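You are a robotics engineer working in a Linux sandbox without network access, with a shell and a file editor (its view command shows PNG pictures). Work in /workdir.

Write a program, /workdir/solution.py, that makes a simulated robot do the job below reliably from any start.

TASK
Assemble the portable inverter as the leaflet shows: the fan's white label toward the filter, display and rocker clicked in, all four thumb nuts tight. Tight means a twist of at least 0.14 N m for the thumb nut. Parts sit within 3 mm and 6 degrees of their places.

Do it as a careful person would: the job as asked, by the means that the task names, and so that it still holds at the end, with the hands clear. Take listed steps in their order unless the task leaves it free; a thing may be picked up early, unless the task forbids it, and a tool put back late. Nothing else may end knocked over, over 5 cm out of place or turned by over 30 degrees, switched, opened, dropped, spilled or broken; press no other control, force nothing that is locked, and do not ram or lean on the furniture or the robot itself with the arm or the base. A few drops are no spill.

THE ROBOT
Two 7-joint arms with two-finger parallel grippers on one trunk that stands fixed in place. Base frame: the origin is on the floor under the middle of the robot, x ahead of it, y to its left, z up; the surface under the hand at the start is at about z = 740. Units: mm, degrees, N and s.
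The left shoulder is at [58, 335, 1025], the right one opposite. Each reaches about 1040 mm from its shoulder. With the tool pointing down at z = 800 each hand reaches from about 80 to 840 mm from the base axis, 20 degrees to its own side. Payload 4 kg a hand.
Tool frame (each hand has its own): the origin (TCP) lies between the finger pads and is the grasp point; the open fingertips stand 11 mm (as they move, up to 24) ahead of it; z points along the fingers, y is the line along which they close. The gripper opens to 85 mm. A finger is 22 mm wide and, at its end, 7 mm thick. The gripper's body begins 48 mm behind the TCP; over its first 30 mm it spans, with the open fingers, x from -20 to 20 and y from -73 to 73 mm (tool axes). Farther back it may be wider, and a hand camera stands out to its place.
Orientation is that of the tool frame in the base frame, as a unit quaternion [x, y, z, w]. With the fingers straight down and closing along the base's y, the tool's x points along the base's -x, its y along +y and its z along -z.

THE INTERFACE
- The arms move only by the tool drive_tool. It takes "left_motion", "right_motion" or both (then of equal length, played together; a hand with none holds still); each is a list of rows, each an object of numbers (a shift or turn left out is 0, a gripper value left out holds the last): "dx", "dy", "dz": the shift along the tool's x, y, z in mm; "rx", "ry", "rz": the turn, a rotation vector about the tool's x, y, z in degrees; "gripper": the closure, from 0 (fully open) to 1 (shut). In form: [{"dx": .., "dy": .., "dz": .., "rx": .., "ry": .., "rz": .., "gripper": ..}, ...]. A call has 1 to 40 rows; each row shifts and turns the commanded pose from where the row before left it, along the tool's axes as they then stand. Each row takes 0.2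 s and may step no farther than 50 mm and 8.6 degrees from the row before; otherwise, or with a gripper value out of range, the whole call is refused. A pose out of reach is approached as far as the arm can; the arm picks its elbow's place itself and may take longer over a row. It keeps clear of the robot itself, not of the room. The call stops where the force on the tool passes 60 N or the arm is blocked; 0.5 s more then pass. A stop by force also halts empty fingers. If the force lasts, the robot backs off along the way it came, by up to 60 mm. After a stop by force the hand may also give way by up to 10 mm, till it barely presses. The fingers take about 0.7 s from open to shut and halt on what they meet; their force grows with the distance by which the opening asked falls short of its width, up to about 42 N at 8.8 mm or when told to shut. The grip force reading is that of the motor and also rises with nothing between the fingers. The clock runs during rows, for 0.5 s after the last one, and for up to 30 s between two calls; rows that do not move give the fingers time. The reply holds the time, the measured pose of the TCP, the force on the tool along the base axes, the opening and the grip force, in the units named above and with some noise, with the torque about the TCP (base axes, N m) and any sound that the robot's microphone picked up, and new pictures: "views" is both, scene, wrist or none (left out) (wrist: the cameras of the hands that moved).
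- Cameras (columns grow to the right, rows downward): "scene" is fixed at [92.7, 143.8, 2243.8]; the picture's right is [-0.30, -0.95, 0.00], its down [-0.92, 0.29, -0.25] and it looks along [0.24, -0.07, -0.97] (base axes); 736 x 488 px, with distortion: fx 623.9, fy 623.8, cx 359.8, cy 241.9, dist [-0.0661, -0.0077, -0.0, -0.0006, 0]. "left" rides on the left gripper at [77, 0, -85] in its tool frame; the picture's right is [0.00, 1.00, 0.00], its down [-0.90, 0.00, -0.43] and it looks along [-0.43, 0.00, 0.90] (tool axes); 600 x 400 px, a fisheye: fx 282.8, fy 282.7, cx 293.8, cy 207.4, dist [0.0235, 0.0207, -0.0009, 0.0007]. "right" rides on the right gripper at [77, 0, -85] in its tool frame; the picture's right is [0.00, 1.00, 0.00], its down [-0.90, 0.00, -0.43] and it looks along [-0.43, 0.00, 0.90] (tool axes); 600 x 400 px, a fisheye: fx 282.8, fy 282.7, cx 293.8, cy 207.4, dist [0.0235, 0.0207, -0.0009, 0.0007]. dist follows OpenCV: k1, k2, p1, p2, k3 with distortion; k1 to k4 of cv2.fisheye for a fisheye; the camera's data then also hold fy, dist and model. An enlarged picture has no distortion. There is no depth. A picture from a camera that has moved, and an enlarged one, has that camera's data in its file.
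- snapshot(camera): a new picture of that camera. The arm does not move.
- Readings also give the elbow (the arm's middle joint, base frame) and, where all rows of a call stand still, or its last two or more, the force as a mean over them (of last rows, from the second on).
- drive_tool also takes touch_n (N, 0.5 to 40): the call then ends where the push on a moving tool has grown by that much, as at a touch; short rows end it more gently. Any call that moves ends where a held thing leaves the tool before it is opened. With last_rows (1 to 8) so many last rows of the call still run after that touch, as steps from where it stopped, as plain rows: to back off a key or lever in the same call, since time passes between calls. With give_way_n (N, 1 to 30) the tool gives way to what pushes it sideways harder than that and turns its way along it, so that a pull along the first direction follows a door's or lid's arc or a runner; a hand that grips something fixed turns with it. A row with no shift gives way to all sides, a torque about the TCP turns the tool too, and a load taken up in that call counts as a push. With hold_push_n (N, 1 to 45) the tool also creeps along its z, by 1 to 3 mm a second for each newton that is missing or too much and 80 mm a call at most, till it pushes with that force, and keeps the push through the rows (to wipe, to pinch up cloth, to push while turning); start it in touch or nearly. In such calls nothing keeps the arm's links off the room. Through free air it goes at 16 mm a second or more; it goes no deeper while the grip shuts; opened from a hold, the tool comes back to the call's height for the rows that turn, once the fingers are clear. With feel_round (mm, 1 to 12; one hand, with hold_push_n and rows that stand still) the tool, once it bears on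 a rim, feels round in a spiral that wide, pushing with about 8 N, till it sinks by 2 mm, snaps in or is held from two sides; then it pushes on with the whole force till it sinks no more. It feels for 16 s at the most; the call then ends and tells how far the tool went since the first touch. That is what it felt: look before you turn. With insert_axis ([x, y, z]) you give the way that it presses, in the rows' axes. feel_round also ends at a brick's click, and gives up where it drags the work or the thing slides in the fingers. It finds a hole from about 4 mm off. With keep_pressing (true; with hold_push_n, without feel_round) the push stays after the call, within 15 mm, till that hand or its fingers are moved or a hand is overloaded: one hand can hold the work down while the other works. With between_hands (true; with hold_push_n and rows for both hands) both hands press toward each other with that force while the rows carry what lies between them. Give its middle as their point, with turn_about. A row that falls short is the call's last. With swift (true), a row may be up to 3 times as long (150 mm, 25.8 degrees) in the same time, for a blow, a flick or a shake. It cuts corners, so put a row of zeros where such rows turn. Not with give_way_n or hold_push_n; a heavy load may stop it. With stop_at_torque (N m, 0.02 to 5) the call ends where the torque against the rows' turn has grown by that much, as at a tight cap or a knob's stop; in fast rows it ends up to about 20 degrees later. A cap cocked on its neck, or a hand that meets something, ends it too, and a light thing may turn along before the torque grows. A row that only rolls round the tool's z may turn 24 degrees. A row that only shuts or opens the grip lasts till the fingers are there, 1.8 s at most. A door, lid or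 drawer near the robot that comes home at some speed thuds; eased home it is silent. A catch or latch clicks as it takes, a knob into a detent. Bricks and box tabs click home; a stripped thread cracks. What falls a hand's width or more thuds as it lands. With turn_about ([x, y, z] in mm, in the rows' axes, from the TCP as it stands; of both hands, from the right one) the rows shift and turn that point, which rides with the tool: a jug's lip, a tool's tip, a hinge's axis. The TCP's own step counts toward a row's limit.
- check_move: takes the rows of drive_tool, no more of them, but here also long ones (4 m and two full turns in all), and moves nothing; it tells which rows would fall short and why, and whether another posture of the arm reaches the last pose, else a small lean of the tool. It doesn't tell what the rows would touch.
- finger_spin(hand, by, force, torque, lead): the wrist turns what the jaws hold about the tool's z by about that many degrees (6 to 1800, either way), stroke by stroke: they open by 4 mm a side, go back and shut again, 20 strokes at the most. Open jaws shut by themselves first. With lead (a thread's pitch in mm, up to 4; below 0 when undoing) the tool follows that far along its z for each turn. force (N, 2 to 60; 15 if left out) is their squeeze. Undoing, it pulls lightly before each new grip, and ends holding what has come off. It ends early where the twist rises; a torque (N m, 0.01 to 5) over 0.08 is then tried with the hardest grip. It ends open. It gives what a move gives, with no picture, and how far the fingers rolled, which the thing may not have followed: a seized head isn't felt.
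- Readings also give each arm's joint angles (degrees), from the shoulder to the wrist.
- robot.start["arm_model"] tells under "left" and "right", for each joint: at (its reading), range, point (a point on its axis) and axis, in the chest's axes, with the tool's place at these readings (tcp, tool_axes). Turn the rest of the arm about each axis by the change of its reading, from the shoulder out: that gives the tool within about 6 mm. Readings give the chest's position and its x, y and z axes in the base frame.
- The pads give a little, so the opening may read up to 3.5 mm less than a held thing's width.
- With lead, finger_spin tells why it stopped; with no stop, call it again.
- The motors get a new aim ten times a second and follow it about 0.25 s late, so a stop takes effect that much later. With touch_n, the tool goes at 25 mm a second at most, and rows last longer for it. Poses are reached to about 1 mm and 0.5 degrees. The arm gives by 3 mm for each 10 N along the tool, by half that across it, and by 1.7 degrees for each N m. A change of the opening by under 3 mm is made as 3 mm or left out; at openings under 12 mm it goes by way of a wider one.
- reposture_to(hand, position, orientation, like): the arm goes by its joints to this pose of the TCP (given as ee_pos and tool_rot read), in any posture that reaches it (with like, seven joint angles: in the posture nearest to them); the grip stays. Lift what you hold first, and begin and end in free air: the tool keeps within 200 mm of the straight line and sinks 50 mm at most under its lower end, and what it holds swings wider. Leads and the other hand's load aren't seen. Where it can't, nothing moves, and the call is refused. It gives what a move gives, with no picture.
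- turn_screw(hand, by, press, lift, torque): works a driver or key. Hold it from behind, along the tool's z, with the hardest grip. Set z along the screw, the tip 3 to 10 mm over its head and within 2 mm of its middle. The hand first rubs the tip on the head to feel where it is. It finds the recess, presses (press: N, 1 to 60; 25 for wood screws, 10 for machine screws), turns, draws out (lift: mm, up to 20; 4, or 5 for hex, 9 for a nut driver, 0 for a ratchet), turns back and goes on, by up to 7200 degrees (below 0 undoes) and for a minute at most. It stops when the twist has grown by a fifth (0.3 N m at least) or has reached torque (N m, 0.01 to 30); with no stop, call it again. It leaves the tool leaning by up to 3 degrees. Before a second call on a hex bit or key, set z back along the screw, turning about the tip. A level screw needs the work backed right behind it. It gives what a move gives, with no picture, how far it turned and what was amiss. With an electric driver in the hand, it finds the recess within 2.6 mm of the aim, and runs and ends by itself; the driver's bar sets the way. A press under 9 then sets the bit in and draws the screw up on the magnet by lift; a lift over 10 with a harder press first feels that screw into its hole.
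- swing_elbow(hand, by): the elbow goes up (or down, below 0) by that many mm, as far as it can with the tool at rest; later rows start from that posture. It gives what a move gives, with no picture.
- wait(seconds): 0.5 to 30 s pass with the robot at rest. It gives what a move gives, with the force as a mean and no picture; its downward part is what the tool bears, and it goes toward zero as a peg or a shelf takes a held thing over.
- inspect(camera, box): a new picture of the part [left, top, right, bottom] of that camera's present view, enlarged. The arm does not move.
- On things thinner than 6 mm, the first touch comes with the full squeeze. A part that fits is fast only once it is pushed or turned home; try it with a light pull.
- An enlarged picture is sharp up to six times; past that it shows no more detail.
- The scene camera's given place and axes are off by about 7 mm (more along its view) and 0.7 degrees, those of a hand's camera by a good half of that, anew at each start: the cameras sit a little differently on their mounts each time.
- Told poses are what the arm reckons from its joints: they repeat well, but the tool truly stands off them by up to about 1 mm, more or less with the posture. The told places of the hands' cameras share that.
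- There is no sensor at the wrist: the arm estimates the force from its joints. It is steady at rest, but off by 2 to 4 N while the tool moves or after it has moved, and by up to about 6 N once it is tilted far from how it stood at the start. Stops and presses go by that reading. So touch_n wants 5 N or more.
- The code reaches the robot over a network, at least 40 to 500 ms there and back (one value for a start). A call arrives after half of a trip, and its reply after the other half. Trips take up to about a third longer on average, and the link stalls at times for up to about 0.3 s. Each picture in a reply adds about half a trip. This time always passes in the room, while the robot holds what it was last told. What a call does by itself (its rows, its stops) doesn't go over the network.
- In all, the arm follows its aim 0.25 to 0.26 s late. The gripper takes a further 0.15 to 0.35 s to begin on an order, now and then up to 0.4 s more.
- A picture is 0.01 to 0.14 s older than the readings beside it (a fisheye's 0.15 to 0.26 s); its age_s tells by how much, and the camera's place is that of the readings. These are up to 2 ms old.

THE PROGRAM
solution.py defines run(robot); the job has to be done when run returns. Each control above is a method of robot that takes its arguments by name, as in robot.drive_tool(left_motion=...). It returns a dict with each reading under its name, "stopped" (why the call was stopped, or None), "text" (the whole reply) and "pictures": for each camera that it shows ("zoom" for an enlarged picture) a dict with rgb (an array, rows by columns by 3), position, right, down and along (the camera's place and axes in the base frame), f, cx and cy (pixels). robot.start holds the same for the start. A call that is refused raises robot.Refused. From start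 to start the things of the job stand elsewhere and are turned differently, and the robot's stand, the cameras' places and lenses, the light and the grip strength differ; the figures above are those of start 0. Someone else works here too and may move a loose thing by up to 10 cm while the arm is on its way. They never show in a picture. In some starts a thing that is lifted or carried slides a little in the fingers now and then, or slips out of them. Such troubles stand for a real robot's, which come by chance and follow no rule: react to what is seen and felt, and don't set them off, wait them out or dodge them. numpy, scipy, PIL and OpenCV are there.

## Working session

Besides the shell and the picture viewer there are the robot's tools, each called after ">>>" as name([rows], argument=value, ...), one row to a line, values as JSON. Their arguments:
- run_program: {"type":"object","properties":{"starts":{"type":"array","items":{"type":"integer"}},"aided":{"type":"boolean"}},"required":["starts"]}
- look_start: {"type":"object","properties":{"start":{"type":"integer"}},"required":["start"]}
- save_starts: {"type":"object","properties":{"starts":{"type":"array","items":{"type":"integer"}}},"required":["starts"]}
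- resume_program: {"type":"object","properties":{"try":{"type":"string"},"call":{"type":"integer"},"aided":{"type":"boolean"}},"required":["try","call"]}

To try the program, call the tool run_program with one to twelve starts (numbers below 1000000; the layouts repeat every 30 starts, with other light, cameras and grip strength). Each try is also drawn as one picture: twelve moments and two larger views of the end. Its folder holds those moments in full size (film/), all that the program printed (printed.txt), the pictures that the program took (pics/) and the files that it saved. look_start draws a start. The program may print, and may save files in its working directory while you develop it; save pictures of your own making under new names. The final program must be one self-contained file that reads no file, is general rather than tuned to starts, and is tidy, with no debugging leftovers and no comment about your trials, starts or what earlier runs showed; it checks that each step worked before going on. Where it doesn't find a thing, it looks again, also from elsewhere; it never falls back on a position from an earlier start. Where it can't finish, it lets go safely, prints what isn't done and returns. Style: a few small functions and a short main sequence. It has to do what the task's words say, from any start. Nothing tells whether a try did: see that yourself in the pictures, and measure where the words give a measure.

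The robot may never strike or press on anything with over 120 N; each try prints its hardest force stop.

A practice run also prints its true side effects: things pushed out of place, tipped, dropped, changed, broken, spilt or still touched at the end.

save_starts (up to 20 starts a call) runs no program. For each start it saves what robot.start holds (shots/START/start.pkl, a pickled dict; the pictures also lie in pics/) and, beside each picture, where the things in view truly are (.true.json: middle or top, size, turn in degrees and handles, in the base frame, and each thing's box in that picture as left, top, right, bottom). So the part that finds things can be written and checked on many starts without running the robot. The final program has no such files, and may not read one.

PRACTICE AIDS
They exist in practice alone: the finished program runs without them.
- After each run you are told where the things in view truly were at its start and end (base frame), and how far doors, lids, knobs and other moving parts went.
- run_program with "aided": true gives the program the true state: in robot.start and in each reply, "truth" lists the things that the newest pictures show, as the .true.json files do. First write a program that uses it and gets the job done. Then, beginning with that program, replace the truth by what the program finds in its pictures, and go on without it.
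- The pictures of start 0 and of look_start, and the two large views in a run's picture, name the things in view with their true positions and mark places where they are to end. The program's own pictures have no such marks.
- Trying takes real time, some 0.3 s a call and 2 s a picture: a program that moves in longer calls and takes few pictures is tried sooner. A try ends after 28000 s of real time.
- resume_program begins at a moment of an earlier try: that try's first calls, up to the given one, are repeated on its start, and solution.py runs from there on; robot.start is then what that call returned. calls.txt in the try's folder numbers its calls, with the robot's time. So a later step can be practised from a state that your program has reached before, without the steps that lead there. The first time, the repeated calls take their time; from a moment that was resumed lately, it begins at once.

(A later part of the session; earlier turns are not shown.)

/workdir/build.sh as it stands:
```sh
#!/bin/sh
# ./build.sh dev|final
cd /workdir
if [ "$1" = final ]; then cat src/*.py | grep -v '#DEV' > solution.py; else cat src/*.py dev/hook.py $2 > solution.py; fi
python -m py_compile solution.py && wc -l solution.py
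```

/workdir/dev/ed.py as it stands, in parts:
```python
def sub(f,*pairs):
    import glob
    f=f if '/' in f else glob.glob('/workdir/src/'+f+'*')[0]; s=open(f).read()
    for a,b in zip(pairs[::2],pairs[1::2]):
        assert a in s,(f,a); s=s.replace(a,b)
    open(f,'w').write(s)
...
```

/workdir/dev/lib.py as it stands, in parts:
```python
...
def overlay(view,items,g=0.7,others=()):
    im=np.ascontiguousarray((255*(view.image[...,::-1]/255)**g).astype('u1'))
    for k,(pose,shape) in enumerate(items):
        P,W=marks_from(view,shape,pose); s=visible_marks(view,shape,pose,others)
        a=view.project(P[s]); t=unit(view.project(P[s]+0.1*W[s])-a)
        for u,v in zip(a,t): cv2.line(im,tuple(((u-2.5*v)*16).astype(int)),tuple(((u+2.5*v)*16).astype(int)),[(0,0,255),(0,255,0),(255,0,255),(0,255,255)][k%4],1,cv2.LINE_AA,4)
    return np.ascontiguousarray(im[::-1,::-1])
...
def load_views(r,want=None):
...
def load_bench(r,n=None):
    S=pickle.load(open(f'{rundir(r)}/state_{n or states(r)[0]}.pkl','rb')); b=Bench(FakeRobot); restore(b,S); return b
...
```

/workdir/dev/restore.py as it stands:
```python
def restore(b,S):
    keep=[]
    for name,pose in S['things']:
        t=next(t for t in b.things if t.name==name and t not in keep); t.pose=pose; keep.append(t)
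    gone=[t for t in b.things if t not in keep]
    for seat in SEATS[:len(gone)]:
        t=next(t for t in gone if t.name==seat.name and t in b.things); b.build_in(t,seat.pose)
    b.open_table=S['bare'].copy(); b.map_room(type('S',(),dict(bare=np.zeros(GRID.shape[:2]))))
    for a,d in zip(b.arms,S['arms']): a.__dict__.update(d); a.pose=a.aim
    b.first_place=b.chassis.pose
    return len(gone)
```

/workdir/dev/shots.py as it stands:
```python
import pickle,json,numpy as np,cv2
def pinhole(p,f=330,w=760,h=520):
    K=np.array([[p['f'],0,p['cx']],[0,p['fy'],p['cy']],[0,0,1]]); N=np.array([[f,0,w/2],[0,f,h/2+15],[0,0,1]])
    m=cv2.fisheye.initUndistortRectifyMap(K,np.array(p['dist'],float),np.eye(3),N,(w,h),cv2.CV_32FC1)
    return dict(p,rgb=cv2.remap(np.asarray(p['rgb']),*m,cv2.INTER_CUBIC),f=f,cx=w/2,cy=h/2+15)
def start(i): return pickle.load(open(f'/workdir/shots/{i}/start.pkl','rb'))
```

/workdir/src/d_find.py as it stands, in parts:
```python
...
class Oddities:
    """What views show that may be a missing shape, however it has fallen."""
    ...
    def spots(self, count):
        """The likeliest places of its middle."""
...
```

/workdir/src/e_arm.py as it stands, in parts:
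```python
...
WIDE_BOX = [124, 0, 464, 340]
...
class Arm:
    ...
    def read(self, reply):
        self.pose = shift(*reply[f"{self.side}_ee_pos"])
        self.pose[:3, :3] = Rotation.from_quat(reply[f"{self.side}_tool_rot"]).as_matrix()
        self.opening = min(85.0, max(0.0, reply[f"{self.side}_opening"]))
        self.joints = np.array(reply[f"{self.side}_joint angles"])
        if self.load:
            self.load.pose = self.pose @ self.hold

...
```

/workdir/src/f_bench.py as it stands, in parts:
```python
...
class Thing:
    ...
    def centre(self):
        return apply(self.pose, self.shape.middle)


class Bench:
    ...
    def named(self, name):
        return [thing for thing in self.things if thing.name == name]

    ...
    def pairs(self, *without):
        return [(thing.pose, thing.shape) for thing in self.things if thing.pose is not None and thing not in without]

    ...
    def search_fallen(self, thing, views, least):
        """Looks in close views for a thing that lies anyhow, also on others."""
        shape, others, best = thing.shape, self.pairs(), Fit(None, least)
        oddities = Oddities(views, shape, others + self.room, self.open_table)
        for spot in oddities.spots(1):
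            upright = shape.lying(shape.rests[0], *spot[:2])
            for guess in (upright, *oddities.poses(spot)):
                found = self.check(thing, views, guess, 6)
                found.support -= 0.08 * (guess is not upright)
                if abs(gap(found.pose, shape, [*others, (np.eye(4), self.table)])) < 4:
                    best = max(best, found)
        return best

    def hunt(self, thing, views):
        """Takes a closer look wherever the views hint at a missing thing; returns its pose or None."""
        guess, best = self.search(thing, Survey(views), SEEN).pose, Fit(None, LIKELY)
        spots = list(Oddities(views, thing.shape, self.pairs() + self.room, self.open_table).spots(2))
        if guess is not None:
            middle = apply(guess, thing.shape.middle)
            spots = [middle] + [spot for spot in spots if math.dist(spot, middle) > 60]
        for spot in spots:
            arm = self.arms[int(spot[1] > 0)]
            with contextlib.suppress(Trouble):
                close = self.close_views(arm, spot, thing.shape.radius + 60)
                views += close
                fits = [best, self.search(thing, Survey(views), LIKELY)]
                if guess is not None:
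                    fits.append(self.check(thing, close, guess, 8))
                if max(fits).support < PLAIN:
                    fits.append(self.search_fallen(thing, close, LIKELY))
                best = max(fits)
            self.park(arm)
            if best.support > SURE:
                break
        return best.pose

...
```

```bash
cd /workdir && cat src/g_* src/h_*
```

```text
# ---------------------------------------------------------------- choosing grips

PLAY = 9  # the fingers come and go this much wider than the thing
THIN = 6  # rims under this can be pinched at a slant
APPROACH, LIFT = 28, 35


@dataclass(eq=False)
class Grip:
    pose: np.ndarray  # of the tool, in the thing's frame
    width: float
    cost: float


@dataclass
class Hold:
    """A grip by an arm on a thing at a pose; where the hand leans, the thing swings into line as it is lifted."""
    arm: Arm
    grip: Grip
    pose: np.ndarray
    lean: float
    cost: float = math.inf

    def tool(self):
        """The tool's pose in the thing's frame."""
        rising_tip = shift(0, -np.sign(self.lean) * self.grip.width / 2, 18)
        return self.grip.pose @ moved(np.eye(4), rising_tip, (0, 0, 0, self.lean, 0, 0))

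    @property
    def width(self):
        return self.grip.width + 12 * math.tan(math.radians(abs(self.lean))) * (self.grip.width < THIN)


@functools.cache
def grips_of(shape):
    """All grips on the shape's pinches, from every side where the hand clears the shape."""
    grips = []
    for pinch, angle, side in itertools.product(shape.pinches, range(0, 360, 15), SIDES):
        closing = side * np.eye(3)[pinch.axis]
        along = turn(*closing * angle)[:3, (pinch.axis + 1) % 3]
        slant = math.radians(45 - abs(angle % 90 - 45))
        depth = (pinch.depth - 11 * math.sin(slant)) / math.cos(slant)
        axes = np.eye(4)
        axes[:3, :3] = np.stack([np.cross(closing, along), closing, along], 1)
        pose = shift(*pinch.point) @ axes @ shift(z=depth - tip_z(pinch.width))
        if not rubs(shape, pose, pinch.width):
            for same in (symmetry @ pose for symmetry in shape.symmetries):
                if not any(np.abs(same - grip.pose).max() < 0.01 for grip in grips):
                    grips.append(Grip(same, pinch.width, pinch.cost))
    return grips


def grip_in(arm):
    """The grip that a hand now has on its load."""
    return Grip(inverse(arm.hold), arm.grip.width, 0.0)


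def open_hand(width):
    return hand_shape(min(85, round(width + PLAY)))


def rubs(shape, tool, width):
    """Whether the open hand meets the very shape that it is to grip."""
    return gap(tool, open_hand(width), [(np.eye(4), shape)]) < 0.5


def crowding(bench, arm, tool, width, thing):
    """A cost for the neighbours of an open hand; inf where it doesn't fit or has no way there."""
    hand, obstacles = open_hand(width), bench.pairs(thing) + bench.room
    if gap(tool, hand, [(np.eye(4), bench.table)]) < 0.3:
        return math.inf
    clearance, before = gap(tool, hand, obstacles, 8), tool @ shift(z=-APPROACH)
    if clearance < 0.3 or min(gap(shift(z=z) @ before, hand, obstacles, 1) for z in (0, 40)) < 0.3:
        return math.inf
    above, parked = [bench.drawn_in(arm, shift(z=z) @ before) for z in (110, 170)], (bench.other(arm).parking, hand_shape(85))
    if arm.strain(tool, before, above[0]) == math.inf or min(gap(pose, hand_shape(85), [parked, *bench.room]) for pose in above) < 10:
        return math.inf
    misses = sum(apart(missed, tool)[0] < 15 and abs(missed[:, 1] @ tool[:, 1]) > 0.9 for missed in bench.missed)
    across = max(0, -arm.sign * apply(tool, (0, 0, -WRIST_TO_TCP))[1] - 50)
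    return (8 - clearance) / 2 + 8 * misses + across / 60


def holds_at(bench, thing, poses, among=None, headroom=50, most_tilt=62, leans=(0,)):
    """For each arm and grip, the cheapest hold on the thing at any of these poses."""
    holds = {}
    for arm, grip in itertools.product(bench.arms, grips_of(thing.shape)) if among is None else among:
        options = [Hold(arm, grip, pose, lean) for pose in poses for lean in leans if (abs(lean) <= 8 or grip.width < THIN)
                   and arccos(-pose[2, :3] @ grip.pose[:3, :3] @ turn(x=lean)[:3, 2]) <= most_tilt]
        for hold in options:
            tool = hold.pose @ hold.tool
            strain = arm.strain(tool, shift(z=headroom) @ tool)
            hold.cost = grip.cost / 2 + strain + (arccos(-tool[2, 2]) / 15) ** 1.5 + abs(hold.lean)
        for hold in sorted((hold for hold in options if hold.cost < math.inf), key=lambda hold: hold.cost):
            hold.cost += crowding(bench, arm, hold.pose @ hold.tool, hold.width, thing)
            if hold.cost < math.inf and not (hold.lean and rubs(thing.shape, hold.tool, hold.width)):
                holds[arm, grip] = hold
                break
    return holds


def takes_of(bench, thing):
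    """The holds on a thing where it lies; the hand may lean to get there, on a thin rim even far."""
    return holds_at(bench, thing, [thing.pose], headroom=LIFT, leans=(-4, 4, *range(-56, 57, 8)))


def best_carry(takes, gives):
    """The cheapest (cost, take, give) with one arm and grip, or None."""
    def carry(take, give):
        first, last = (take.arm.posture(hold.pose @ hold.tool) for hold in (take, give))
        travel = np.abs(last - first).max() / 120 + np.abs(first - take.arm.joints).max() / 300
        return take.cost + give.cost + travel, take, give

    return min((carry(takes[key], gives[key]) for key in takes if key in gives), key=lambda way: way[0], default=None)


def cheapest(holds, count):
    """The best few holds of each arm."""
    ranked = sorted(holds, key=lambda key: holds[key].cost)
    return {key: holds[key] for side in ("right", "left") for key in [key for key in ranked if key[0].side == side][:count]}


def free_spots(bench, thing, rest):
    """Poses for the thing on the open table, the roomy ones between the arms first."""
    open_table = bench.open_table & ~footprint(bench.pairs(thing))
    room = ndimage.distance_transform_edt(open_table) * CELL
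    merit = 4 * np.minimum(room, max(70, thing.shape.radius)) - np.linalg.norm(GRID - (430, 0), axis=2)
    for _ in range(8):
        place = GRID[np.unravel_index(merit.argmax(), merit.shape)]
        merit[np.linalg.norm(GRID - place, axis=2) < 60] = -np.inf
        poses = [thing.shape.lying(rest, *place, yaw) for yaw in range(0, 360 // len(thing.shape.symmetries), 30)]
        yield [pose for pose in poses if open_table[footprint([(pose, thing.shape)], 15)].all()]


def best_relay(bench, thing, takes, gives):
    """A carry to a spot on the table from where another carry reaches the goal, or None."""
    takes, gives = cheapest(takes, 16), cheapest(gives, 8)
    for poses in free_spots(bench, thing, thing.shape.rests[0]):
        relays = []
        for pose in poses:
            second = best_carry(holds_at(bench, thing, [pose], gives), gives)
            first = second and best_carry(takes, holds_at(bench, thing, [pose], takes))
            if first:
                relays.append((first[0] + second[0], *first[1:]))
        if relays:
            return min(relays, key=lambda way: way[0])
    return None


def meeting_pose(bench, thing, take, give):
    """The (cost, pose) of the thing in the air at which both arms reach their grips best."""
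    def cost(pose):
        tools = [(hold.arm, pose @ hold.grip.pose) for hold in (take, give)]
        wrists_apart = sum(arm.sign * apply(tool, (0, 0, -WRIST_TO_TCP))[1] for arm, tool in tools)
        if wrists_apart < 260:
            return math.inf
        return sum(2 * arm.strain(tool, tool @ shift(z=-90)) + 3 * (1 + tool[2, 2]) ** 2 for arm, tool in tools)

    turns = Rotation.random(500, 0).as_rotvec(degrees=True)
    poses = [shift(x, 0, 1010) @ turn(*spin) @ shift(*-thing.shape.middle) for x in (430, 520) for spin in turns]
    return min(((cost(pose), pose) for pose in poses), key=lambda meeting: meeting[0])


def best_handover(bench, thing, takes, gives):
    """The cheapest (take, give, meeting pose) with two different arms, or None."""
    def clearance(take, give):
        return gap(take.grip.pose, open_hand(take.grip.width), [(give.grip.pose, open_hand(give.grip.width))], 12)

    pairs = [(take.cost + give.cost - clearance(take, give) / 3, take, give) for take in takes.values()
             for give in cheapest(gives, 8).values() if take.arm is not give.arm and clearance(take, give) > 4]
    for _, take, give in sorted(pairs, key=lambda pair: pair[0])[:12]:
        cost, pose = meeting_pose(bench, thing, take, give)
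        if cost < 12:
            return take, give, pose
    return None


# ---------------------------------------------------------------- handling things

def close_on(thing, hold):
    arm, grip = hold.arm, hold.grip
    arm.open_to(grip.width - 10)
    if not max(1, grip.width - 4) < arm.opening < hold.width + 2:
        raise Trouble(f"the fingers did not close on the {thing.name}")
    drawn_out = 11 * (1 - math.cos(math.radians(hold.lean)))  # as it swings into line
    arm.load, arm.grip, arm.hold = thing, grip, shift(z=drawn_out) @ inverse(grip.pose)


def let_go(arm):
    """Opens a little and backs off."""
    arm.load = None
    arm.open_to(arm.opening + PLAY)
    arm.move_to(arm.pose @ shift(z=-APPROACH), 10)


def reach_for(bench, thing, hold, spans):
    """Closes in on a thing that the hand is facing, looking at it on the way, and grips it."""
    arm, tool = hold.arm, hold.tool
    bench.refit(thing, [arm.view(thing.centre, thing.shape.radius + 25)], spans(8))
    arm.open_to(hold.width + PLAY)
    arm.move_to(thing.pose @ tool @ shift(z=-APPROACH), 18)
    bench.refit(thing, [arm.view(thing.centre, thing.shape.radius + 12)], spans(3))
    arm.move_to(thing.pose @ tool @ shift(z=3 - APPROACH))
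    arm.feel_to(thing.pose @ tool, 4)
    if apart(arm.pose, thing.pose @ tool)[0] > 1.5:
        raise Trouble(f"something is in the way of the {thing.name}")
    close_on(thing, hold)


def take_hold(bench, thing, take):
    tool = thing.pose @ take.tool
    bench.park(bench.other(take.arm))
    bench.missed.append(tool)
    bench.travel(take.arm, tool @ shift(z=-APPROACH))
    reach_for(bench, thing, take, lambda mm: bench.spans(thing, thing.pose, mm))
    bench.missed.pop()


def pick_up(bench, thing, take):
    take_hold(bench, thing, take)
    take.arm.move_to(shift(z=LIFT) @ take.arm.aim, 7)


def measure_load(bench, arm, views):
    """Finds how the thing sits in the fingers now; it slides and swings mostly along the pads."""
    pads = arm.pose @ shift(z=tip_z(arm.opening) - 5)
    bench.refit(arm.load, views, (8, 0.7, 8, 2, 14, 2), (20, 1, 20, 15, 40, 15), pivot=pads)
    arm.hold = inverse(arm.pose) @ arm.load.pose


def put_down(bench, arm, pose):
    """Lowers the load until it touches, and lets go."""
    thing = arm.load
    bench.travel(arm, pose @ inverse(arm.hold))
    view = arm.view(thing.centre, thing.shape.radius + 15)
    with contextlib.suppress(Trouble):
        measure_load(bench, arm, [view])
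        arm.move_to(shift(z=25) @ pose @ inverse(arm.hold), 15)
    arm.feel_to(shift(z=-0.5) @ pose @ inverse(arm.hold))
    if not arm.load or thing.pose[2, 3] > pose[2, 3] + thing.shape.radius:
        raise Trouble(f"the {thing.name} did not get to the table")
    let_go(arm)
    thing.pose = pose


def hand_over(bench, giver, give, meeting):
    thing, taker = giver.load, give.arm
    bench.travel(giver, meeting @ inverse(giver.hold))
    measure_load(bench, giver, [giver.view(thing.centre, thing.shape.radius + 15)])
    bench.travel(taker, thing.pose @ give.grip.pose @ shift(z=-90))
    reach_for(bench, thing, give, lambda mm: (mm, mm, mm, 0, 0, 0))
    let_go(giver)
    giver.move_to(giver.aim @ shift(z=-60))
    bench.park(giver)


def set_aside(bench, arm):
    """Puts the load on a free spot of the table, lying in any way that the hand allows."""
    thing, grip = arm.load, grip_in(arm)
    for rest in (*thing.shape.rests[:2], turn(*rotation_of(thing.pose))):
        for poses in free_spots(bench, thing, rest):
            for hold in holds_at(bench, thing, poses, [(arm, grip)], most_tilt=80).values():
                put_down(bench, arm, hold.pose)
                return
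    raise Trouble(f"there is no place to put the {thing.name} down")


def regrip(bench, thing, takes, gives):
    """Brings the thing nearer to a hold that suits: by way of the table, or from hand to hand."""
    if carry := best_relay(bench, thing, takes, gives):
        pick_up(bench, thing, carry[1])
        put_down(bench, carry[2].arm, carry[2].pose)
        return
    spots = (holds_at(bench, thing, poses) for poses in free_spots(bench, thing, thing.shape.rests[0]))
    for holds in itertools.chain([gives], spots):
        if handover := best_handover(bench, thing, takes, holds):
            take, give, meeting = handover
            pick_up(bench, thing, take)
            hand_over(bench, take.arm, give, meeting)
            return
    raise Trouble(f"the {thing.name} can't be taken the right way round")


def fetch(bench, thing, goals, **limits):
    """Gets the thing into a hand that can bring it to one of the goals; returns that hold."""
    for _ in range(5):
        if arm := bench.holder(thing):
            for give in holds_at(bench, thing, goals, [(arm, grip_in(arm))], **limits).values():
                return give
            set_aside(bench, arm)
        if thing.pose is None:
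            raise Trouble(f"the {thing.name} is not in sight")
        gives = holds_at(bench, thing, goals, **limits)
        takes = takes_of(bench, thing)
        if not takes or not gives:
            raise Trouble(f"no hand gets at the {thing.name} and its place")
        carry = best_carry(takes, gives)
        if carry and carry[1].cost < min(take.cost for take in takes.values()) + 12:
            pick_up(bench, thing, carry[1])
            return carry[2]
        regrip(bench, thing, takes, gives)
    raise Trouble(f"the {thing.name} can't be taken the right way round")
```

```bash
cd /workdir && cat src/i_* dev/hook.py dev/fast.py dev/drop.py dev/t_lean.py
```

```text
# ---------------------------------------------------------------- the job

@dataclass
class Seat:
    name: str
    pose: np.ndarray  # in the chassis
    entry: float  # how far above its seat the part first meets something
    short: float = 0.0  # how far above its seat the part is let go
    clicks: bool = False
    upright: bool = False  # whether the hand has to stand straight over it

    def goals(self, chassis, shape):
        return [shift(z=self.short) @ chassis.pose @ self.pose @ symmetry for symmetry in shape.symmetries]

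    @property
    def limits(self):
        return {"headroom": max(APPROACH, CLEAR_Z - self.pose[2, 3]), "most_tilt": 6 if self.upright else 62}


COVER_TOP = 84.0
CLEAR_Z = 107.0  # parts pass over the studs at this height in the chassis
UPRIGHT_REACH = 710.0
TWIST = 0.25  # N m, well over the 0.14 that count as tight
SEATS = [Seat("rail", shift(-8.03, 39.15, FLOOR_Z), 14),
         Seat("rail", shift(-8.03, -39.15, FLOOR_Z) @ turn(z=180), 14),
         Seat("fan", shift(96.33, 0, FLOOR_Z), 14),
         Seat("filter", shift(112.4, 0, FLOOR_Z), 14, short=8.5),
         Seat("board", shift(-8.03, 0, 13.5), 11),
         Seat("outlet", shift(-STUD_X, 0, FLOOR_Z), 77),
         Seat("louvre", shift(STUD_X, 0, FLOOR_Z), 77),
         Seat("cover", shift(0, 0, COVER_TOP - 77.44), 77),
         Seat("display", shift(-80.25, 0, COVER_TOP - 11.1), 12, clicks=True, upright=True),
         Seat("rocker", shift(80.2, 0, COVER_TOP - 11.1), 12, clicks=True, upright=True),
         *(Seat("nut", shift(a * STUD_X, b * STUD_Y, COVER_TOP), 9, short=4.5, upright=True)
           for a, b in ((1, 1), (-1, -1), (1, -1), (-1, 1)))]


def stud_reach(bench, pose):
    """How far the worst stud is from its nearer shoulder."""
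    studs = apply(pose, [seat.pose[:3, 3] for seat in SEATS if seat.name == "nut"])
    return max(min(math.dist(stud[:2], arm.shoulder[:2]) for arm in bench.arms) for stud in studs)


def draw_near(bench):
    """Slides the chassis a little by a post if an upright hand can't reach all studs, once there is room."""
    def cost(pose):
        return max(stud_reach(bench, pose), UPRIGHT_REACH - 15) + sum(apart(pose, chassis.pose)) / 10

    chassis = bench.chassis
    if stud_reach(bench, chassis.pose) < UPRIGHT_REACH or any(arm.load for arm in bench.arms):
        return
    goals = [shift(*turn(z=way)[:3, 0] * -mm) @ bench.first_place @ turn(z=yaw)
             for way, mm, yaw in itertools.product((-40, -20, 0, 20, 40), (20, 30, 38), range(-16, 17, 4))]
    takes = holds_at(bench, chassis, [chassis.pose], headroom=APPROACH, most_tilt=20)
    for goal in sorted(goals, key=cost):
        if stud_reach(bench, goal) < UPRIGHT_REACH - 6 and gap(goal, chassis.shape, bench.pairs(chassis) + bench.room) > 15:
            ways = {grip: apart(chassis.pose @ grip.pose, goal @ grip.pose)[0] for grip in grips_of(chassis.shape)}
            leading = [(arm, grip) for arm, grip in takes if ways[grip] > 0.7 * max(ways.values())]
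            if carry := best_carry(takes, holds_at(bench, chassis, [goal], leading, headroom=APPROACH)):
                arm = carry[1].arm
                take_hold(bench, chassis, carry[1])
                arm.feel_to(goal @ arm.grip.pose, 2, touch=20)
                let_go(arm)
                bench.refit(chassis, [arm.view(chassis.centre, 150)], flat(10, 6))
                return


def clear_round(bench, cover, place):
    """Moves aside the small parts that would be hard to get at with the cover in place."""
    for thing in bench.things:
        if thing.shape.radius < 35 and thing.pose is not None and gap(thing.pose, thing.shape, [(place, cover.shape)], 90) < 90:
            lying, cover.pose = cover.pose, place
            later = min((take.cost for take in takes_of(bench, thing).values()), default=math.inf)
            cover.pose = lying
            take = min(takes_of(bench, thing).values(), key=lambda hold: hold.cost, default=None)
            if take and later > take.cost + 5:
                pick_up(bench, thing, take)
                set_aside(bench, take.arm)


def side_view(bench, arm, point, radius):
    """The parked hand's view, matched to where the working hand sees the chassis; [] if unclear."""
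    view, chassis = bench.other(arm).view(point, radius), bench.chassis
    view.block(*arm.bodies()[0])
    found = fit([view], chassis.shape, chassis.pose, flat(6, 1), bench.pairs(chassis))
    view.pose = chassis.pose @ inverse(found.pose) @ view.pose
    return [view] if found.support > 0.4 else []


def find_place(bench, arm, seat, place):
    """Carries the part over the chassis and measures where its place is."""
    chassis = bench.chassis
    aside = -170 * np.sign(chassis.pose[0, 1]) * (seat.name == "cover")  # the cover would hide the chassis
    bench.travel(arm, chassis.pose @ shift(y=aside) @ place @ inverse(arm.hold))
    bench.refit(chassis, [arm.view(chassis.centre, 150)], flat(10, 4))
    if seat.name == "nut":  # the cover has some play round the studs
        view = arm.view(apply(chassis.pose @ place, (0, 0, 4)), 20)
        stud = fit([view], stud_shape(), chassis.pose @ place, flat(2, 0), bench.pairs(chassis))
        if stud.support > 0.45:
            return inverse(chassis.pose) @ stud.pose
    return place


def check_label(bench, arm, views):
    """Makes sure which face of the held fan has the white label."""
    fan = arm.load
    this_way, turned = (likeness(views, fan.shape, fan.pose @ way, bench.pairs(fan)) for way in HALF_TURN)
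    if turned > this_way + 0.1:
        arm.hold = arm.hold @ HALF_TURN[1]
        fan.pose = arm.pose @ arm.hold


def hold_suits(bench, arm, seat, place):
    """Whether the part, which may have slid in the fingers, can be set in as it sits there."""
    slide, swing = apart(arm.hold, inverse(arm.grip.pose))
    if slide < 3 and swing < 4:
        return True
    goal = shift(z=seat.short) @ bench.chassis.pose @ place
    return not seat.upright and bool(holds_at(bench, arm.load, [goal], [(arm, grip_in(arm))], **seat.limits))


def line_up(bench, arm, seat, place):
    """Brings the held part to just over its place in the chassis, by sight; tells whether the hold suits."""
    thing, chassis = arm.load, bench.chassis
    for low in (False, True, True, True):
        view = arm.view(thing.centre, thing.shape.radius + 30)
        in_sight = visible_marks(view, chassis.shape, chassis.pose, bench.pairs(chassis)).sum()
        if low and in_sight > 60 and seat.name not in ("cover", "nut"):
            with contextlib.suppress(Trouble):
                bench.refit(chassis, [view], flat(1.5, 0))
        views = [view, *side_view(bench, arm, (thing.centre + chassis.centre) / 2, 130)]
        measure_load(bench, arm, views)
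        over = shift(z=seat.entry + 4) @ chassis.pose @ place
        off = np.abs(apply(over, thing.shape.corners) - apply(thing.pose, thing.shape.corners)).max()
        if not low:
            if seat.name == "fan":
                check_label(bench, arm, views)
            if not hold_suits(bench, arm, seat, place):
                return False
            arm.move_to(shift(z=CLEAR_Z - place[2, 3]) @ chassis.pose @ place @ inverse(arm.hold), 12)
        arm.feel_to(over @ inverse(arm.hold), 5)
        if off < 1:
            break
    return True


def lower(bench, arm, seat, place):
    """Lowers the held part into its place, pushing and then feeling round where it catches; tells whether it went in."""
    goal = shift(z=seat.short) @ bench.chassis.pose @ place @ inverse(arm.hold)
    entered = max(0.0, seat.entry - seat.short - 6)
    for height, step in ((entered, 1.5), (min(entered, 10), 4), (-1, 1.5)):
        if arm.feel_to(shift(z=height) @ goal, step, touch=10):
            break
    low_enough = goal[2, 3] + (7.5 if seat.clicks else 2.2)
    for force, options in ((16, {}), (20, {"feel_round": 3})):
        if arm.pose[2, 3] > low_enough:
            arm.push_down(force, **options)
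    if arm.pose[2, 3] > low_enough:
        return False
    if seat.clicks:
        arm.push_down(45)
    return True


def press(bench, arm, thing, seat, place):
    """Presses a part home from above, with the fingertips on its rim; returns the arm that did it."""
    seated = bench.chassis.pose @ place
    above = shift(z=APPROACH) @ seated
    holds = holds_at(bench, thing, [above], headroom=0, most_tilt=20)
    if not holds:
        raise Trouble(f"no hand gets onto the {thing.name}")
    hold = min(holds.values(), key=lambda hold: 5 * hold.cost + sum(apart(above @ hold.grip.pose, hold.arm.pose)) / 40)
    opening, tool = max(0, round(hold.grip.width - 6.5)), above @ hold.grip.pose
    if hold.arm is not arm or apart(tool, arm.pose)[1] > 25:
        arm = hold.arm
        bench.park(bench.other(arm))
        bench.travel(arm, tool)
    arm.move_to(tool, 10)
    arm.open_to(opening)
    clearance = gap(tool, finger_shape(opening), [(thing.pose, thing.shape)])
    arm.move_to(shift(z=2 - clearance) @ tool, 3)
    for force in (10, 45 if seat.clicks else 30):
        arm.push_down(force)
    if seat.clicks and not bench.clicks:
        arm.feel_to(shift(z=-5) @ arm.aim, 1, touch=10)
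    thing.pose = shift(z=max(0, gap(arm.pose, finger_shape(opening), [(seated, thing.shape)]))) @ seated
    arm.move_to(tool, 6)
    return arm


def screw_down(arm):
    """Spins the nut till the twist stops the hand twice running."""
    arm.load, stops = None, 0
    for _ in range(7):
        reply = arm.call("finger_spin", hand=arm.side, by=1800, lead=0.8, torque=TWIST)
        stops = stops + 1 if "torque asked" in (reply["stopped"] or "") else 0
        if stops >= 2 and reply["fingers rolled"] < 20:
            return
    raise Trouble("the nut does not get tight")


def seat_error(bench, arm, thing, place):
    """Looks at a part that was let go; tells how far it is off its place sideways and upward."""
    seated = bench.chassis.pose @ place
    felt_home = thing.pose[2, 3] < seated[2, 3] + 1.2  # touch judges the last millimetres better than sight
    arm.open_to(60)
    views = [arm.view(thing.centre, thing.shape.radius + 20), *side_view(bench, arm, thing.centre, 110)]
    bench.refit(thing, views, (3, 3, 3, 3, 3, 3), (4, 4, 12, 8, 8, 4))
    off = apply(thing.pose, thing.shape.corners) - apply(seated, thing.shape.corners)
    errors = np.array([np.linalg.norm(off.mean(0)[:2]), (off[:, 2].max() + off[:, 2].mean()) / 2])
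    return errors - 2.2 * felt_home


def settle(bench, arm, seat, place):
    """Lets go of the part and presses it while it stands proud; tells whether it sits as it should."""
    thing = arm.load
    if seat.name == "nut":
        screw_down(arm)
    let_go(arm)
    for presses in range(3):
        aside, proud = seat_error(bench, arm, thing, place)
        if aside < 2.5 and proud < 1.8 and (bench.clicks or not seat.clicks):
            return True
        if aside > 3 or proud > seat.entry - 2 or seat.name == "nut" or presses == 2:
            return False
        arm = press(bench, arm, thing, seat, place)


def mount(bench, seat):
    chassis = bench.chassis
    draw_near(bench)
    thing = min(bench.named(seat.name), key=lambda it: -1 if bench.holder(it) else math.inf if it.pose is None
                else apart(it.pose, chassis.pose @ seat.pose)[0])
    if seat.name == "cover" and not bench.holder(thing):
        clear_round(bench, thing, chassis.pose @ seat.pose)
    for _ in range(4):
        give = fetch(bench, thing, seat.goals(chassis, thing.shape), **seat.limits)
        arm = give.arm
        bench.clicks.clear()
        place = find_place(bench, arm, seat, inverse(chassis.pose) @ shift(z=-seat.short) @ give.pose)
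        if not line_up(bench, arm, seat, place):
            set_aside(bench, arm)
        elif lower(bench, arm, seat, place) and settle(bench, arm, seat, place):
            bench.build_in(thing, seat.pose)
            return
    raise Trouble(f"the {seat.name} does not sit in its place")


def stand_clear(bench):
    """Takes the hands up and away from whatever they were at; a load stays in its hand."""
    for arm in sorted(bench.arms, key=lambda arm: bool(arm.load)):
        with contextlib.suppress(Trouble, arm.robot.Refused):
            if not arm.load and gap(*arm.bodies()[0], bench.pairs()) < 15:
                let_go(arm)
            bench.park(arm)


def persist(bench, step, tries=4):
    """Does a step; when it goes wrong, looks at everything anew and tries again."""
    for attempt in range(tries):
        try:
            if attempt or bench.first_place is None:
                bench.survey()
            step()
            return True
        except (Trouble, bench.arms[0].robot.Refused) as trouble:
            print(f"Trouble: {trouble}")
            stand_clear(bench)
    return False


def run(robot):
    bench, seats = Bench(robot), list(SEATS)
    while seats and persist(bench, lambda: mount(bench, seats[0])):
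        seats.pop(0)
    for arm in bench.arms:
        if arm.load:
            persist(bench, lambda: arm.load and set_aside(bench, arm), tries=2)
    stand_clear(bench)
    print("Not done: " + ", ".join(seat.name for seat in seats) if seats else "The inverter is assembled.")


# ======================= DEV HOOKS
import sys, os, time, pickle, traceback, re
np.set_printoptions(precision=2, suppress=True, linewidth=200)
def V6(T): return np.r_[T[:3,3], rotation_of(T)]
class Dev: n=0; t=0; bench=None; k=0; truth={}; close=[]
class Spy:
    def __init__(s, robot): s.r=robot; s.start=robot.start; s.Refused=robot.Refused
    def __getattr__(s, name):
        def call(**k):
            r=getattr(s.r,name)(**k); Dev.n+=1; Dev.t=r.get('time_s',Dev.t)
            h=k.get('hand') or ('left' if 'left_motion' in k else 'right' if 'right_motion' in k else None)
            extra=' | '.join(l for l in r['text'].split('\n') if l and not re.match(r'(time_s|left_|right_|chest|\w+ joints allow)',l))
            if 'heard' in r['text']: print('HEARD',repr(r.get('heard')),[x for x in r if not x.startswith(('left','right'))])
            if h:
                rows=k.get(h+'_motion'); o={a:b for a,b in k.items() if not a.endswith('motion') and a not in('hand','position','orientation','like')}
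                print(f"  #{Dev.n} t={Dev.t} {name[:6]} {h[0]} {len(rows) if rows else ''} {o or ''} p={r[h+'_ee_pos']} F={r[h+'_contact_force']} op={r[h+'_opening']}/{r[h+'_grasp_force']}", np.round(r[h+'_joint angles']).astype(int) if name[0] in 'rf' else '', 'STOP '+r['stopped'] if r['stopped'] else '', extra[:300])
            elif name=='wait' and 'sound' in r['text']: print('  wait',extra[:200])
            return r
        return call
def overlay(view,items,g=0.7,others=()):
    im=np.ascontiguousarray((255*(view.image[...,::-1]/255)**g).astype('u1'))
    for k,(pose,shape) in enumerate(items):
        P,W=marks_from(view,shape,pose); s=visible_marks(view,shape,pose,others)
        a=view.project(P[s]); t=unit(view.project(P[s]+0.1*W[s])-a)
        for u,v in zip(a,t): cv2.line(im,tuple(((u-2.5*v)*16).astype(int)),tuple(((u+2.5*v)*16).astype(int)),[(0,0,255),(0,255,0),(255,0,255),(0,255,255)][k%4],1,cv2.LINE_AA,4)
    return np.ascontiguousarray(im[::-1,::-1])
def wrap(owner,name):
    def deco(f):
        if owner is None: old=globals()[name]; globals()[name]=lambda *a,**k:f(old,*a,**k)
        else: old=getattr(owner,name); setattr(owner,name,lambda *a,**k:f(old,*a,**k))
    return deco
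@wrap(Arm,'inspect')
def _(old,arm,*a,**k):
    v=old(arm,*a,**k); v.n=Dev.n
    with open('views.pkl','ab') as f: pickle.dump(dict(n=Dev.n,side=arm.side,pose=v.pose,f=v.focal,c=v.centre,tint=v.table_tint,tool=arm.pose,opening=arm.opening,err=arm.mount_error,box=a[0]),f)
    return v
@wrap(None,'fit')
def _(old,views,shape,pose,spans,others=(),pivot=None):
    f=old(views,shape,pose,spans,others,pivot); who=sys._getframe(2).f_code.co_name
    if who not in('recognise','mount_error','<listcomp>'):
        name=next((t.name for t in Dev.bench.things if t.shape is shape),'?'); m=shift(*shape.middle)
        print(f"  FIT {who} {name} v{[v.n for v in views]} s={f.support:.2f} c={likeness(views,shape,f.pose,others):.2f} n={[int(visible_marks(v,shape,f.pose,others).sum()) for v in views]} d={V6(inverse(pose@m)@f.pose@m)}")
        for v in views: cv2.imwrite(f'ov/{v.n:03d}_{name}.jpg',overlay(v,[(f.pose,shape)],others=others))
        with open('fits.pkl','ab') as o: pickle.dump(dict(name=name,views=[(v.n,v.pose,np.packbits(v.open>0)) for v in views],pose=pose,spans=spans,who=who,pivot=pivot,found=f.pose,others=[(p,s.boxes) for p,s in others]),o)
    return f
@wrap(Bench,'check')
def _(old,b,thing,views,pose,*a):
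    f=old(b,thing,views,pose,*a); print(f"   check {thing.name} {apply(f.pose,thing.shape.middle).round()} {f.support:.2f}"); return f
@wrap(Bench,'hunt')
def _(old,b,thing,views):
    print('HUNT',thing.name,Dev.n); pickle.dump(state(b),open(f'hunt_{Dev.n}.pkl','wb')); p=old(b,thing,views); print('HUNTED',thing.name,None if p is None else (apply(p,thing.shape.middle).round(),p[2,:3])); 
    for v in Dev.close: cv2.imwrite(f'ov/{v.n:03d}_hunt.jpg',overlay(v,[] if p is None else [(p,thing.shape)]))
    Dev.close.clear(); return p
@wrap(Bench,'close_views')
def _(old,b,arm,point,r):
    print('CLOSE',arm.side,point,Dev.n); v=old(b,arm,point,r); Dev.close+=v*(r!=160); return v
@wrap(None,'mount_error')
def _(old,*a):
    try: e=old(*a); print('MOUNT',V6(e)); return e
    finally: print('MOUNTINFO',getattr(mount_error,'info',None))
@wrap(Bench,'__init__')
def _(old,b,robot): old(b,robot); Dev.bench=b
@wrap(Bench,'identify')
def _(old,b,views):
    old(b,views)
    print('SURVEY',Dev.n,'wall',b.wall_y,[(t.name,None if t.pose is None else t.centre.round().astype(int).tolist()) for t in b.things])
    for v in views: cv2.imwrite(f'ov/{v.n:03d}_survey.jpg',overlay(v,b.pairs()))
def state(b):
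    return dict(things=[(t.name,t.pose) for t in b.things],bare=b.open_table,wall=b.wall_y,room=b.room[0][1].boxes,arms=[dict(mount_error=a.mount_error,table_tint=a.table_tint,parking=a.parking,aim=a.aim,mount=a.mount,joints=a.joints,lens={k:a.lens[k] for k in('f','cx','cy')}) for a in b.arms])
@wrap(None,'mount')
def _(old,b,seat):
    i=[s is seat for s in SEATS].index(True)
    print(f'== STEP {i} {seat.name} call={Dev.n} t={Dev.t} real={time.time()-Dev.t0:.0f} cpu={time.process_time():.0f}')
    pickle.dump(state(b),open(f'state_{Dev.n}.pkl','wb')); return old(b,seat)
@wrap(None,'pick_up')
def _(old,b,thing,take):
    T=thing.pose@take.tool
    print(f'TAKE {thing.name} {take.arm.side} w={take.grip.width} tilt={arccos(-T[2,2]):.0f} cost={take.cost:.1f} lean={take.lean} grip={V6(take.grip.pose)}'); return old(b,thing,take)
@wrap(None,'seat_error')
def _(old,b,arm,thing,place):
    e=old(b,arm,thing,place); print(f'ERROR {thing.name} {e[0]:.2f} {e[1]:.2f}'); return e
@wrap(None,'lower')
def _(old,b,arm,seat,place):
    ok=old(b,arm,seat,place); print(f'HEIGHT {seat.name} {ok}',V6(inverse(b.chassis.pose@place)@arm.load.pose),'hold',V6(arm.grip.pose@arm.hold)); return ok
@wrap(None,'stand_clear')
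def _(old,b):
    if sys.exc_info()[0]: print('WHERE',' > '.join(f.name for f in traceback.extract_tb(sys.exc_info()[2]) if f.name not in('_','<lambda>')))
    return old(b)
@wrap(None,'run')
def _(old,robot):
    out=sys.stdout; sys.stdout=open('log.txt','w',buffering=1); os.makedirs('ov',exist_ok=True); Dev.t0=time.time(); cv2.setNumThreads(1)
    try: old(Spy(robot))
    except Exception: traceback.print_exc(file=sys.stdout); print(traceback.format_exc()[-60:],file=out)
    print(f'== END call={Dev.n} t={Dev.t} real={time.time()-Dev.t0:.0f} cpu={time.process_time():.0f}')

# nuts are only started
def screw_down(arm):
    arm.load=None; arm.call("finger_spin", hand=arm.side, by=170, lead=0.8, torque=TWIST)
@wrap(None,'seat_error')
def _(old,b,arm,thing,place):
    e=old(b,arm,thing,place); return (e[0],e[1]-5*(thing.name=='nut'))

# practice only: lets parts fall on their first carry, and goes on past a failed step
Dev.rng=None; Dev.dropped=set(); Dev.due=None
DROP=os.environ.get('X') or 'rail fan filter board outlet louvre display rocker nut'
@wrap(None,'pick_up')
def _(old,b,thing,take):
    if Dev.rng is None:
        Dev.rng=np.random.default_rng(int(abs(b.arms[0].lens['f'])*1000)); Dev.which=set(Dev.rng.choice(DROP.split(),NDROP,replace=False)); print('WILL DROP',Dev.which)
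    old(b,thing,take)
    if thing.name in Dev.dropped or thing.name not in Dev.which: return
    Dev.dropped.add(thing.name); arm=take.arm; u=Dev.rng.random()
    if u>0.3: b.rise(arm)
    if u>0.55:
        d=(b.chassis.centre-thing.centre)[:2]*Dev.rng.uniform(0.1,0.9); arm.move_to(b.drawn_in(arm,shift(*d)@arm.aim))
    print('DROP',thing.name,round(u,2),thing.centre); arm.load=None; thing.pose=None; arm.open_to(arm.opening+7)
    raise Trouble(f'the {thing.name} was let fall')
NDROP=3
exec(open('/workdir/dev/lib.py').read())
for d in sorted(glob.glob('/workdir/runs/01[456]_start*'))[int(sys.argv[1])::2]:
    run=os.path.basename(d); L=int(run.split('start')[1])%30
    if L not in (1,2,3,7,11,13,15,20,27,21,26,17,6) or not states(run): continue
    b=load_bench(run); V=load_views(run); t=b.named('louvre')[0]; t.pose=None; t0=time.time()
    T=[x for x in truth(L) if x['name'].startswith('louv')]; T=T[0]['centre'] if T else None
    W=[v for v in V.values() if v.m['box']==WIDE_BOX][:6]
    g=b.search(t,Survey(W),SEEN); S=[(s,round(float(Oddities.score),2)) for s in Oddities(W,t.shape,b.pairs()+b.room,b.open_table).spots(2)]
    print(run,L,T,'guess %.2f'%g.support,g.pose is not None and apply(g.pose,t.shape.middle).round(),S,end=' ')
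    C=[v for v in V.values() if v.m['box'] not in [WIDE_BOX]+PAD_BOXES and v.m['n']>41 and S and np.linalg.norm(v.project(S[0][0])-300)<150][:2]
    if len(C)==2:
        f=b.search_fallen(t,C,0.3); print('%.2f'%f.support,f.pose is not None and apply(f.pose,t.shape.middle).round(),end='')
    print('',round(time.time()-t0))
    if L==17:
        t.pose=f.pose; t=b.missing()[-1]; print(t.name,[(s,round(float(Oddities.score),2)) for s in Oddities(W+C,t.shape,b.pairs()+b.room,b.open_table).spots(3)],b.search(t,Survey(W+C),SEEN))
```

```bash
cd /workdir && cat dev/ed.py && cat dev/lib.py && python - <<'E'
exec(open('dev/ed.py').read())
sub('f','Oddities(views, shape, others + self.room, self.open_table)','Oddities(views, shape, others, self.open_table)','self.pairs() + self.room, self.open_table).spots(2)','self.pairs(), self.open_table).spots(2)')
E
sed -i 's/b.pairs()+b.room/b.pairs()/g; s/if L==17:/if L==17 and len(C)==2:/' dev/t_lean.py
./build.sh dev dev/fast.py
export OMP_NUM_THREADS=1 OPENBLAS_NUM_THREADS=1
(python dev/t_lean.py 0 > /tmp/l0.txt 2>&1 &  python dev/t_lean.py 1 > /tmp/l1.txt 2>&1; wait); cat /tmp/l0.txt /tmp/l1.txt | cut -c1-300
```

```text
def sub(f,*pairs):
    import glob
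    f=f if '/' in f else glob.glob('/workdir/src/'+f+'*')[0]; s=open(f).read()
    for a,b in zip(pairs[::2],pairs[1::2]):
        assert a in s,(f,a); s=s.replace(a,b)
    open(f,'w').write(s)
def cut(f,a,b,new):
    import glob
    f=f if '/' in f else glob.glob('/workdir/src/'+f+'*')[0]; s=open(f).read()
    i=s.index(a); j=s.index(b,i+1) if b else len(s); open(f,'w').write(s[:i]+new+s[j:])
import sys,glob,pickle,time,os,json
sys.path.insert(0,'/workdir/dev')
exec(compile(''.join(open(f).read() for f in sorted(glob.glob('/workdir/src/*.py'))),'/workdir/solution.py','exec'))
from mont import mont
from reach import truth
np.set_printoptions(precision=2,suppress=True,linewidth=200)
def P6(x): return shift(*x[:3])@turn(*x[3:])
def V6(T): return np.r_[T[:3,3],rotation_of(T)]
def overlay(view,items,g=0.7,others=()):
    im=np.ascontiguousarray((255*(view.image[...,::-1]/255)**g).astype('u1'))
    for k,(pose,shape) in enumerate(items):
        P,W=marks_from(view,shape,pose); s=visible_marks(view,shape,pose,others)
        a=view.project(P[s]); t=unit(view.project(P[s]+0.1*W[s])-a)
        for u,v in zip(a,t): cv2.line(im,tuple(((u-2.5*v)*16).astype(int)),tuple(((u+2.5*v)*16).astype(int)),[(0,0,255),(0,255,0),(255,0,255),(0,255,255)][k%4],1,cv2.LINE_AA,4)
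    return np.ascontiguousarray(im[::-1,::-1])
NAMES={'inverter chassis':'chassis','board rail':'rail','tested circuit board':'board','case fan':'fan','air filter':'filter','louvred end plate':'louvre','outlet end plate':'outlet','inverter cover':'cover','thumb nut':'nut','display module':'display','power rocker':'rocker','plate stand':'stand'}
from shots import start as shot_start
def unpickle(f):
    f=open(f,'rb'); out=[]
    while True:
        try: out.append(pickle.load(f))
        except EOFError: return out
def rundir(r): return glob.glob(f'/workdir/runs/{r}')[0]
def load_views(r,want=None):
    d=rundir(r); M=unpickle(d+'/views.pkl'); F=sorted(glob.glob(d+'/pics/*zoom.png'),key=lambda f:int(os.path.basename(f).split('_')[0])); V={}
    tint={m['side']:m['tint'] for m in M if m['tint'] is not None}; err={m['side']:m['err'] for m in M}
    st=glob.glob(d+'/state_*.pkl')
    if st:
        for h,a in zip(('right','left'),pickle.load(open(st[0],'rb'))['arms']): tint[h]=a['table_tint']; err[h]=a['mount_error']
    for m,f in zip(M,F[-len(M):]):
        if want and not want(m): continue
        v=View(dict(rgb=cv2.imread(f)[...,::-1],f=m['f'],cx=m['c'][0],cy=m['c'][1]),m['pose']@inverse(m['err'])@err[m['side']],tint.get(m['side']))
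        if m['box'] not in PAD_BOXES: v.block(m['tool'],finger_shape(round(m['opening'])))
        v.m=m; V[m['n']]=v
    return V
def states(r): return sorted(int(f.split('_')[-1][:-4]) for f in glob.glob(rundir(r)+'/state_*.pkl'))
class FakeRobot: start=shot_start(0)
def load_bench(r,n=None):
    S=pickle.load(open(f'{rundir(r)}/state_{n or states(r)[0]}.pkl','rb')); b=Bench(FakeRobot); restore(b,S); return b
exec(open('/workdir/dev/restore.py').read())
exec(open('/workdir/dev/meas.py').read())
2038 solution.py
014_start122 2 [506.0, -312.0, 754.0] guess 0.83 [ 504. -312.  754.] [(array([ 500., -309.,  746.]), 0.7)]  5
014_start126 6 [423.0, -333.0, 744.0] guess 0.89 [ 422. -333.  746.] [(array([ 422., -333.,  746.]), 0.73)]  8
014_start131 11 [618.0, -267.0, 755.0] guess 0.85 [ 618. -266.  754.] [(array([ 611., -264.,  746.]), 0.76), (array([ 557., -192.,  842.]), 0.12)]  6
015_start133 13 [729.0, -248.0, 755.0] guess 0.76 [ 727. -249.  754.] [(array([ 728., -249.,  746.]), 0.75), (array([ 641., -228.,  842.]), 0.14)]  5
015_start141 21 [772.0, -281.0, 769.0] guess 0.31 [ 782. -279.  732.] [(array([ 791., -285.,  758.]), 0.48), (array([ 707., -252.,  854.]), 0.28)]  9
016_start137 17 [412.0, -184.0, 744.0] guess 0.81 [ 412. -184.  744.] [(array([ 413., -186.,  746.]), 0.77)] 0.62 [ 411. -183.  745.] 17
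nut [(array([842., -30., 782.]), 0.57), (array([ 893., -108.,  746.]), 0.54), (array([758., -84., 854.]), 0.5)] Fit(pose=array([[  0.97,  -0.24,   0.09, 654.17],
       [  0.02,  -0.29,  -0.96, -65.96],
       [  0.25,   0.93,  -0.27, 749.16],
       [  0.  ,   0.  ,   0.  ,   1.  ]]), support=np.float64(0.48013558309546583))
014_start121 1 [722.0, -271.0, 755.0] guess 0.67 [ 722. -270.  754.] [(array([ 737., -267.,  746.]), 0.57), (array([ 647., -276.,  854.]), 0.31)]  5
014_start123 3 [536.0, -405.0, 755.0] guess 0.30 False [(array([ 251., -246.,  770.]), 0.15)]  5
014_start127 7 [568.0, -246.0, 755.0] guess 0.33 [ 259. -253.  745.] [(array([ 251., -255.,  746.]), 0.52), (array([557., -87., 782.]), 0.24)]  9
015_start135 15 [528.0, -333.0, 755.0] guess 0.76 [ 528. -335.  756.] [(array([ 530., -342.,  746.]), 0.68)]  5
015_start137 17 [412.0, -184.0, 744.0] guess 0.78 [ 412. -184.  744.] [(array([ 413., -186.,  746.]), 0.77)]  8
015_start140 20 [498.0, -185.0, 754.0] guess 0.83 [ 498. -185.  754.] [(array([ 503., -186.,  746.]), 0.75)]  5
015_start147 27 [682.0, -268.0, 754.0] guess 0.60 [ 682. -268.  752.] [(array([ 683., -261.,  746.]), 0.71)]  5
016_start141 21 [772.0, -281.0, 769.0] guess 0.30 False [(array([ 776., -282.,  782.]), 0.51)] 0.68 [ 772. -281.  769.] 20
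016_start146 26 [618.0, -281.0, 747.0] guess 0.81 [ 617. -281.  747.] [(array([ 614., -285.,  758.]), 0.76)] 0.78 [ 617. -281.  746.] 15
```

```bash
cd /workdir && export OMP_NUM_THREADS=1 OPENBLAS_NUM_THREADS=1 && cat dev/mont.py | head -30; cat > /tmp/t.py <<'E'
exec(open('/workdir/dev/lib.py').read())
ims=[]
for run in ('014_start123','014_start127'):
    L=int(run[-3:])%30
    b=load_bench(run); V=load_views(run); t=b.named('louvre')[0]; print(t.pose); t.pose=None
    print([(x.name,None if x.pose is None else x.centre.round()) for x in b.things])
    W=[v for v in V.values() if v.m['box']==WIDE_BOX][:6]
    O=Oddities(W,t.shape,b.pairs(),b.open_table)
    for v,odd in O.maps[3:5]:
        ims.append(overlay(v,b.pairs()))
        ims.append(cv2.resize(np.dstack([(odd*127+127).astype('u1')]*3),v.open.shape[::-1],interpolation=0)[::-1,::-1])
ims=[cv2.resize(i,(450,450)) for i in ims]
cv2.imwrite('/tmp/a.png',np.vstack([np.hstack(ims[:4]),np.hstack(ims[4:])]))
E
python /tmp/t.py
```

```text
import sys,pickle,cv2,numpy as np
def mont(ims,n=3,out='/tmp/a.png',size=None):
    if size: ims=[cv2.resize(i,size,interpolation=cv2.INTER_AREA) for i in ims]
    h=max(i.shape[0] for i in ims); w=max(i.shape[1] for i in ims)
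    ims=[np.pad(i,((0,h-i.shape[0]),(0,w-i.shape[1]),(0,0))) for i in ims]
    while len(ims)%n: ims.append(ims[0]*0)
    cv2.imwrite(out,np.vstack([np.hstack(ims[i:i+n]) for i in range(0,len(ims),n)]))
if __name__=='__main__':
    L=pickle.load(open(sys.argv[1]+'/log.pkl','rb'))
    g=float(sys.argv[4]) if len(sys.argv)>4 else 1
    ims=[]
    for i,p in enumerate(L):
        if any(p['tag'].startswith(t) for t in sys.argv[2].split(',')):
            im=np.ascontiguousarray((255*(p['rgb'][::-1,::-1,::-1]/255.)**g).astype(np.uint8)); cv2.putText(im,f"{i} f={p['f']:.0f}",(5,20),0,0.6,(0,0,255),2); ims.append(im)
    mont(ims,3,sys.argv[3])
[[  -0.99    0.15    0.03  258.41]
 [   0.02   -0.1     1.   -291.92]
 [   0.15    0.98    0.09  787.25]
 [   0.      0.      0.      1.  ]]
[('chassis', array([530., -59., 786.])), ('cover', array([546., 313., 794.])), ('board', array([359., 150., 764.])), ('stand', array([ 490., -314.,  758.])), ('filter', array([ 489., -315.,  777.])), ('outlet', array([ 536., -404.,  747.])), ('louvre', None), ('rail', array([377., -56., 749.])), ('rail', array([292., -14., 749.])), ('fan', array([ 365., -259.,  770.])), ('display', array([ 334., -198.,  750.])), ('rocker', array([ 354., -519.,  751.])), ('nut', array([ 372., -388.,  746.])), ('nut', array([ 477., -503.,  746.])), ('nut', array([ 710., -304.,  746.])), ('nut', array([ 278., -150.,  746.]))]
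[[  -0.07    1.      0.01  256.6 ]
 [  -0.02    0.     -1.   -213.08]
 [  -1.     -0.07    0.02  742.63]
 [   0.      0.      0.      1.  ]]
[('chassis', array([571., 122., 786.])), ('cover', array([562., 439., 794.])), ('board', array([388., 383., 764.])), ('stand', array([ 560., -140.,  758.])), ('filter', array([ 560., -140.,  777.])), ('outlet', array([ 567., -245.,  748.])), ('louvre', None), ('rail', array([431., 143., 749.])), ('rail', array([358.,  58., 749.])), ('fan', array([ 405., -103.,  770.])), ('display', array([ 434., -213.,  750.])), ('rocker', array([ 485., -434.,  751.])), ('nut', array([ 349., -160.,  746.])), ('nut', array([ 462., -337.,  746.])), ('nut', array([427.,  12., 746.])), ('nut', array([ 663., -214.,  746.]))]
```

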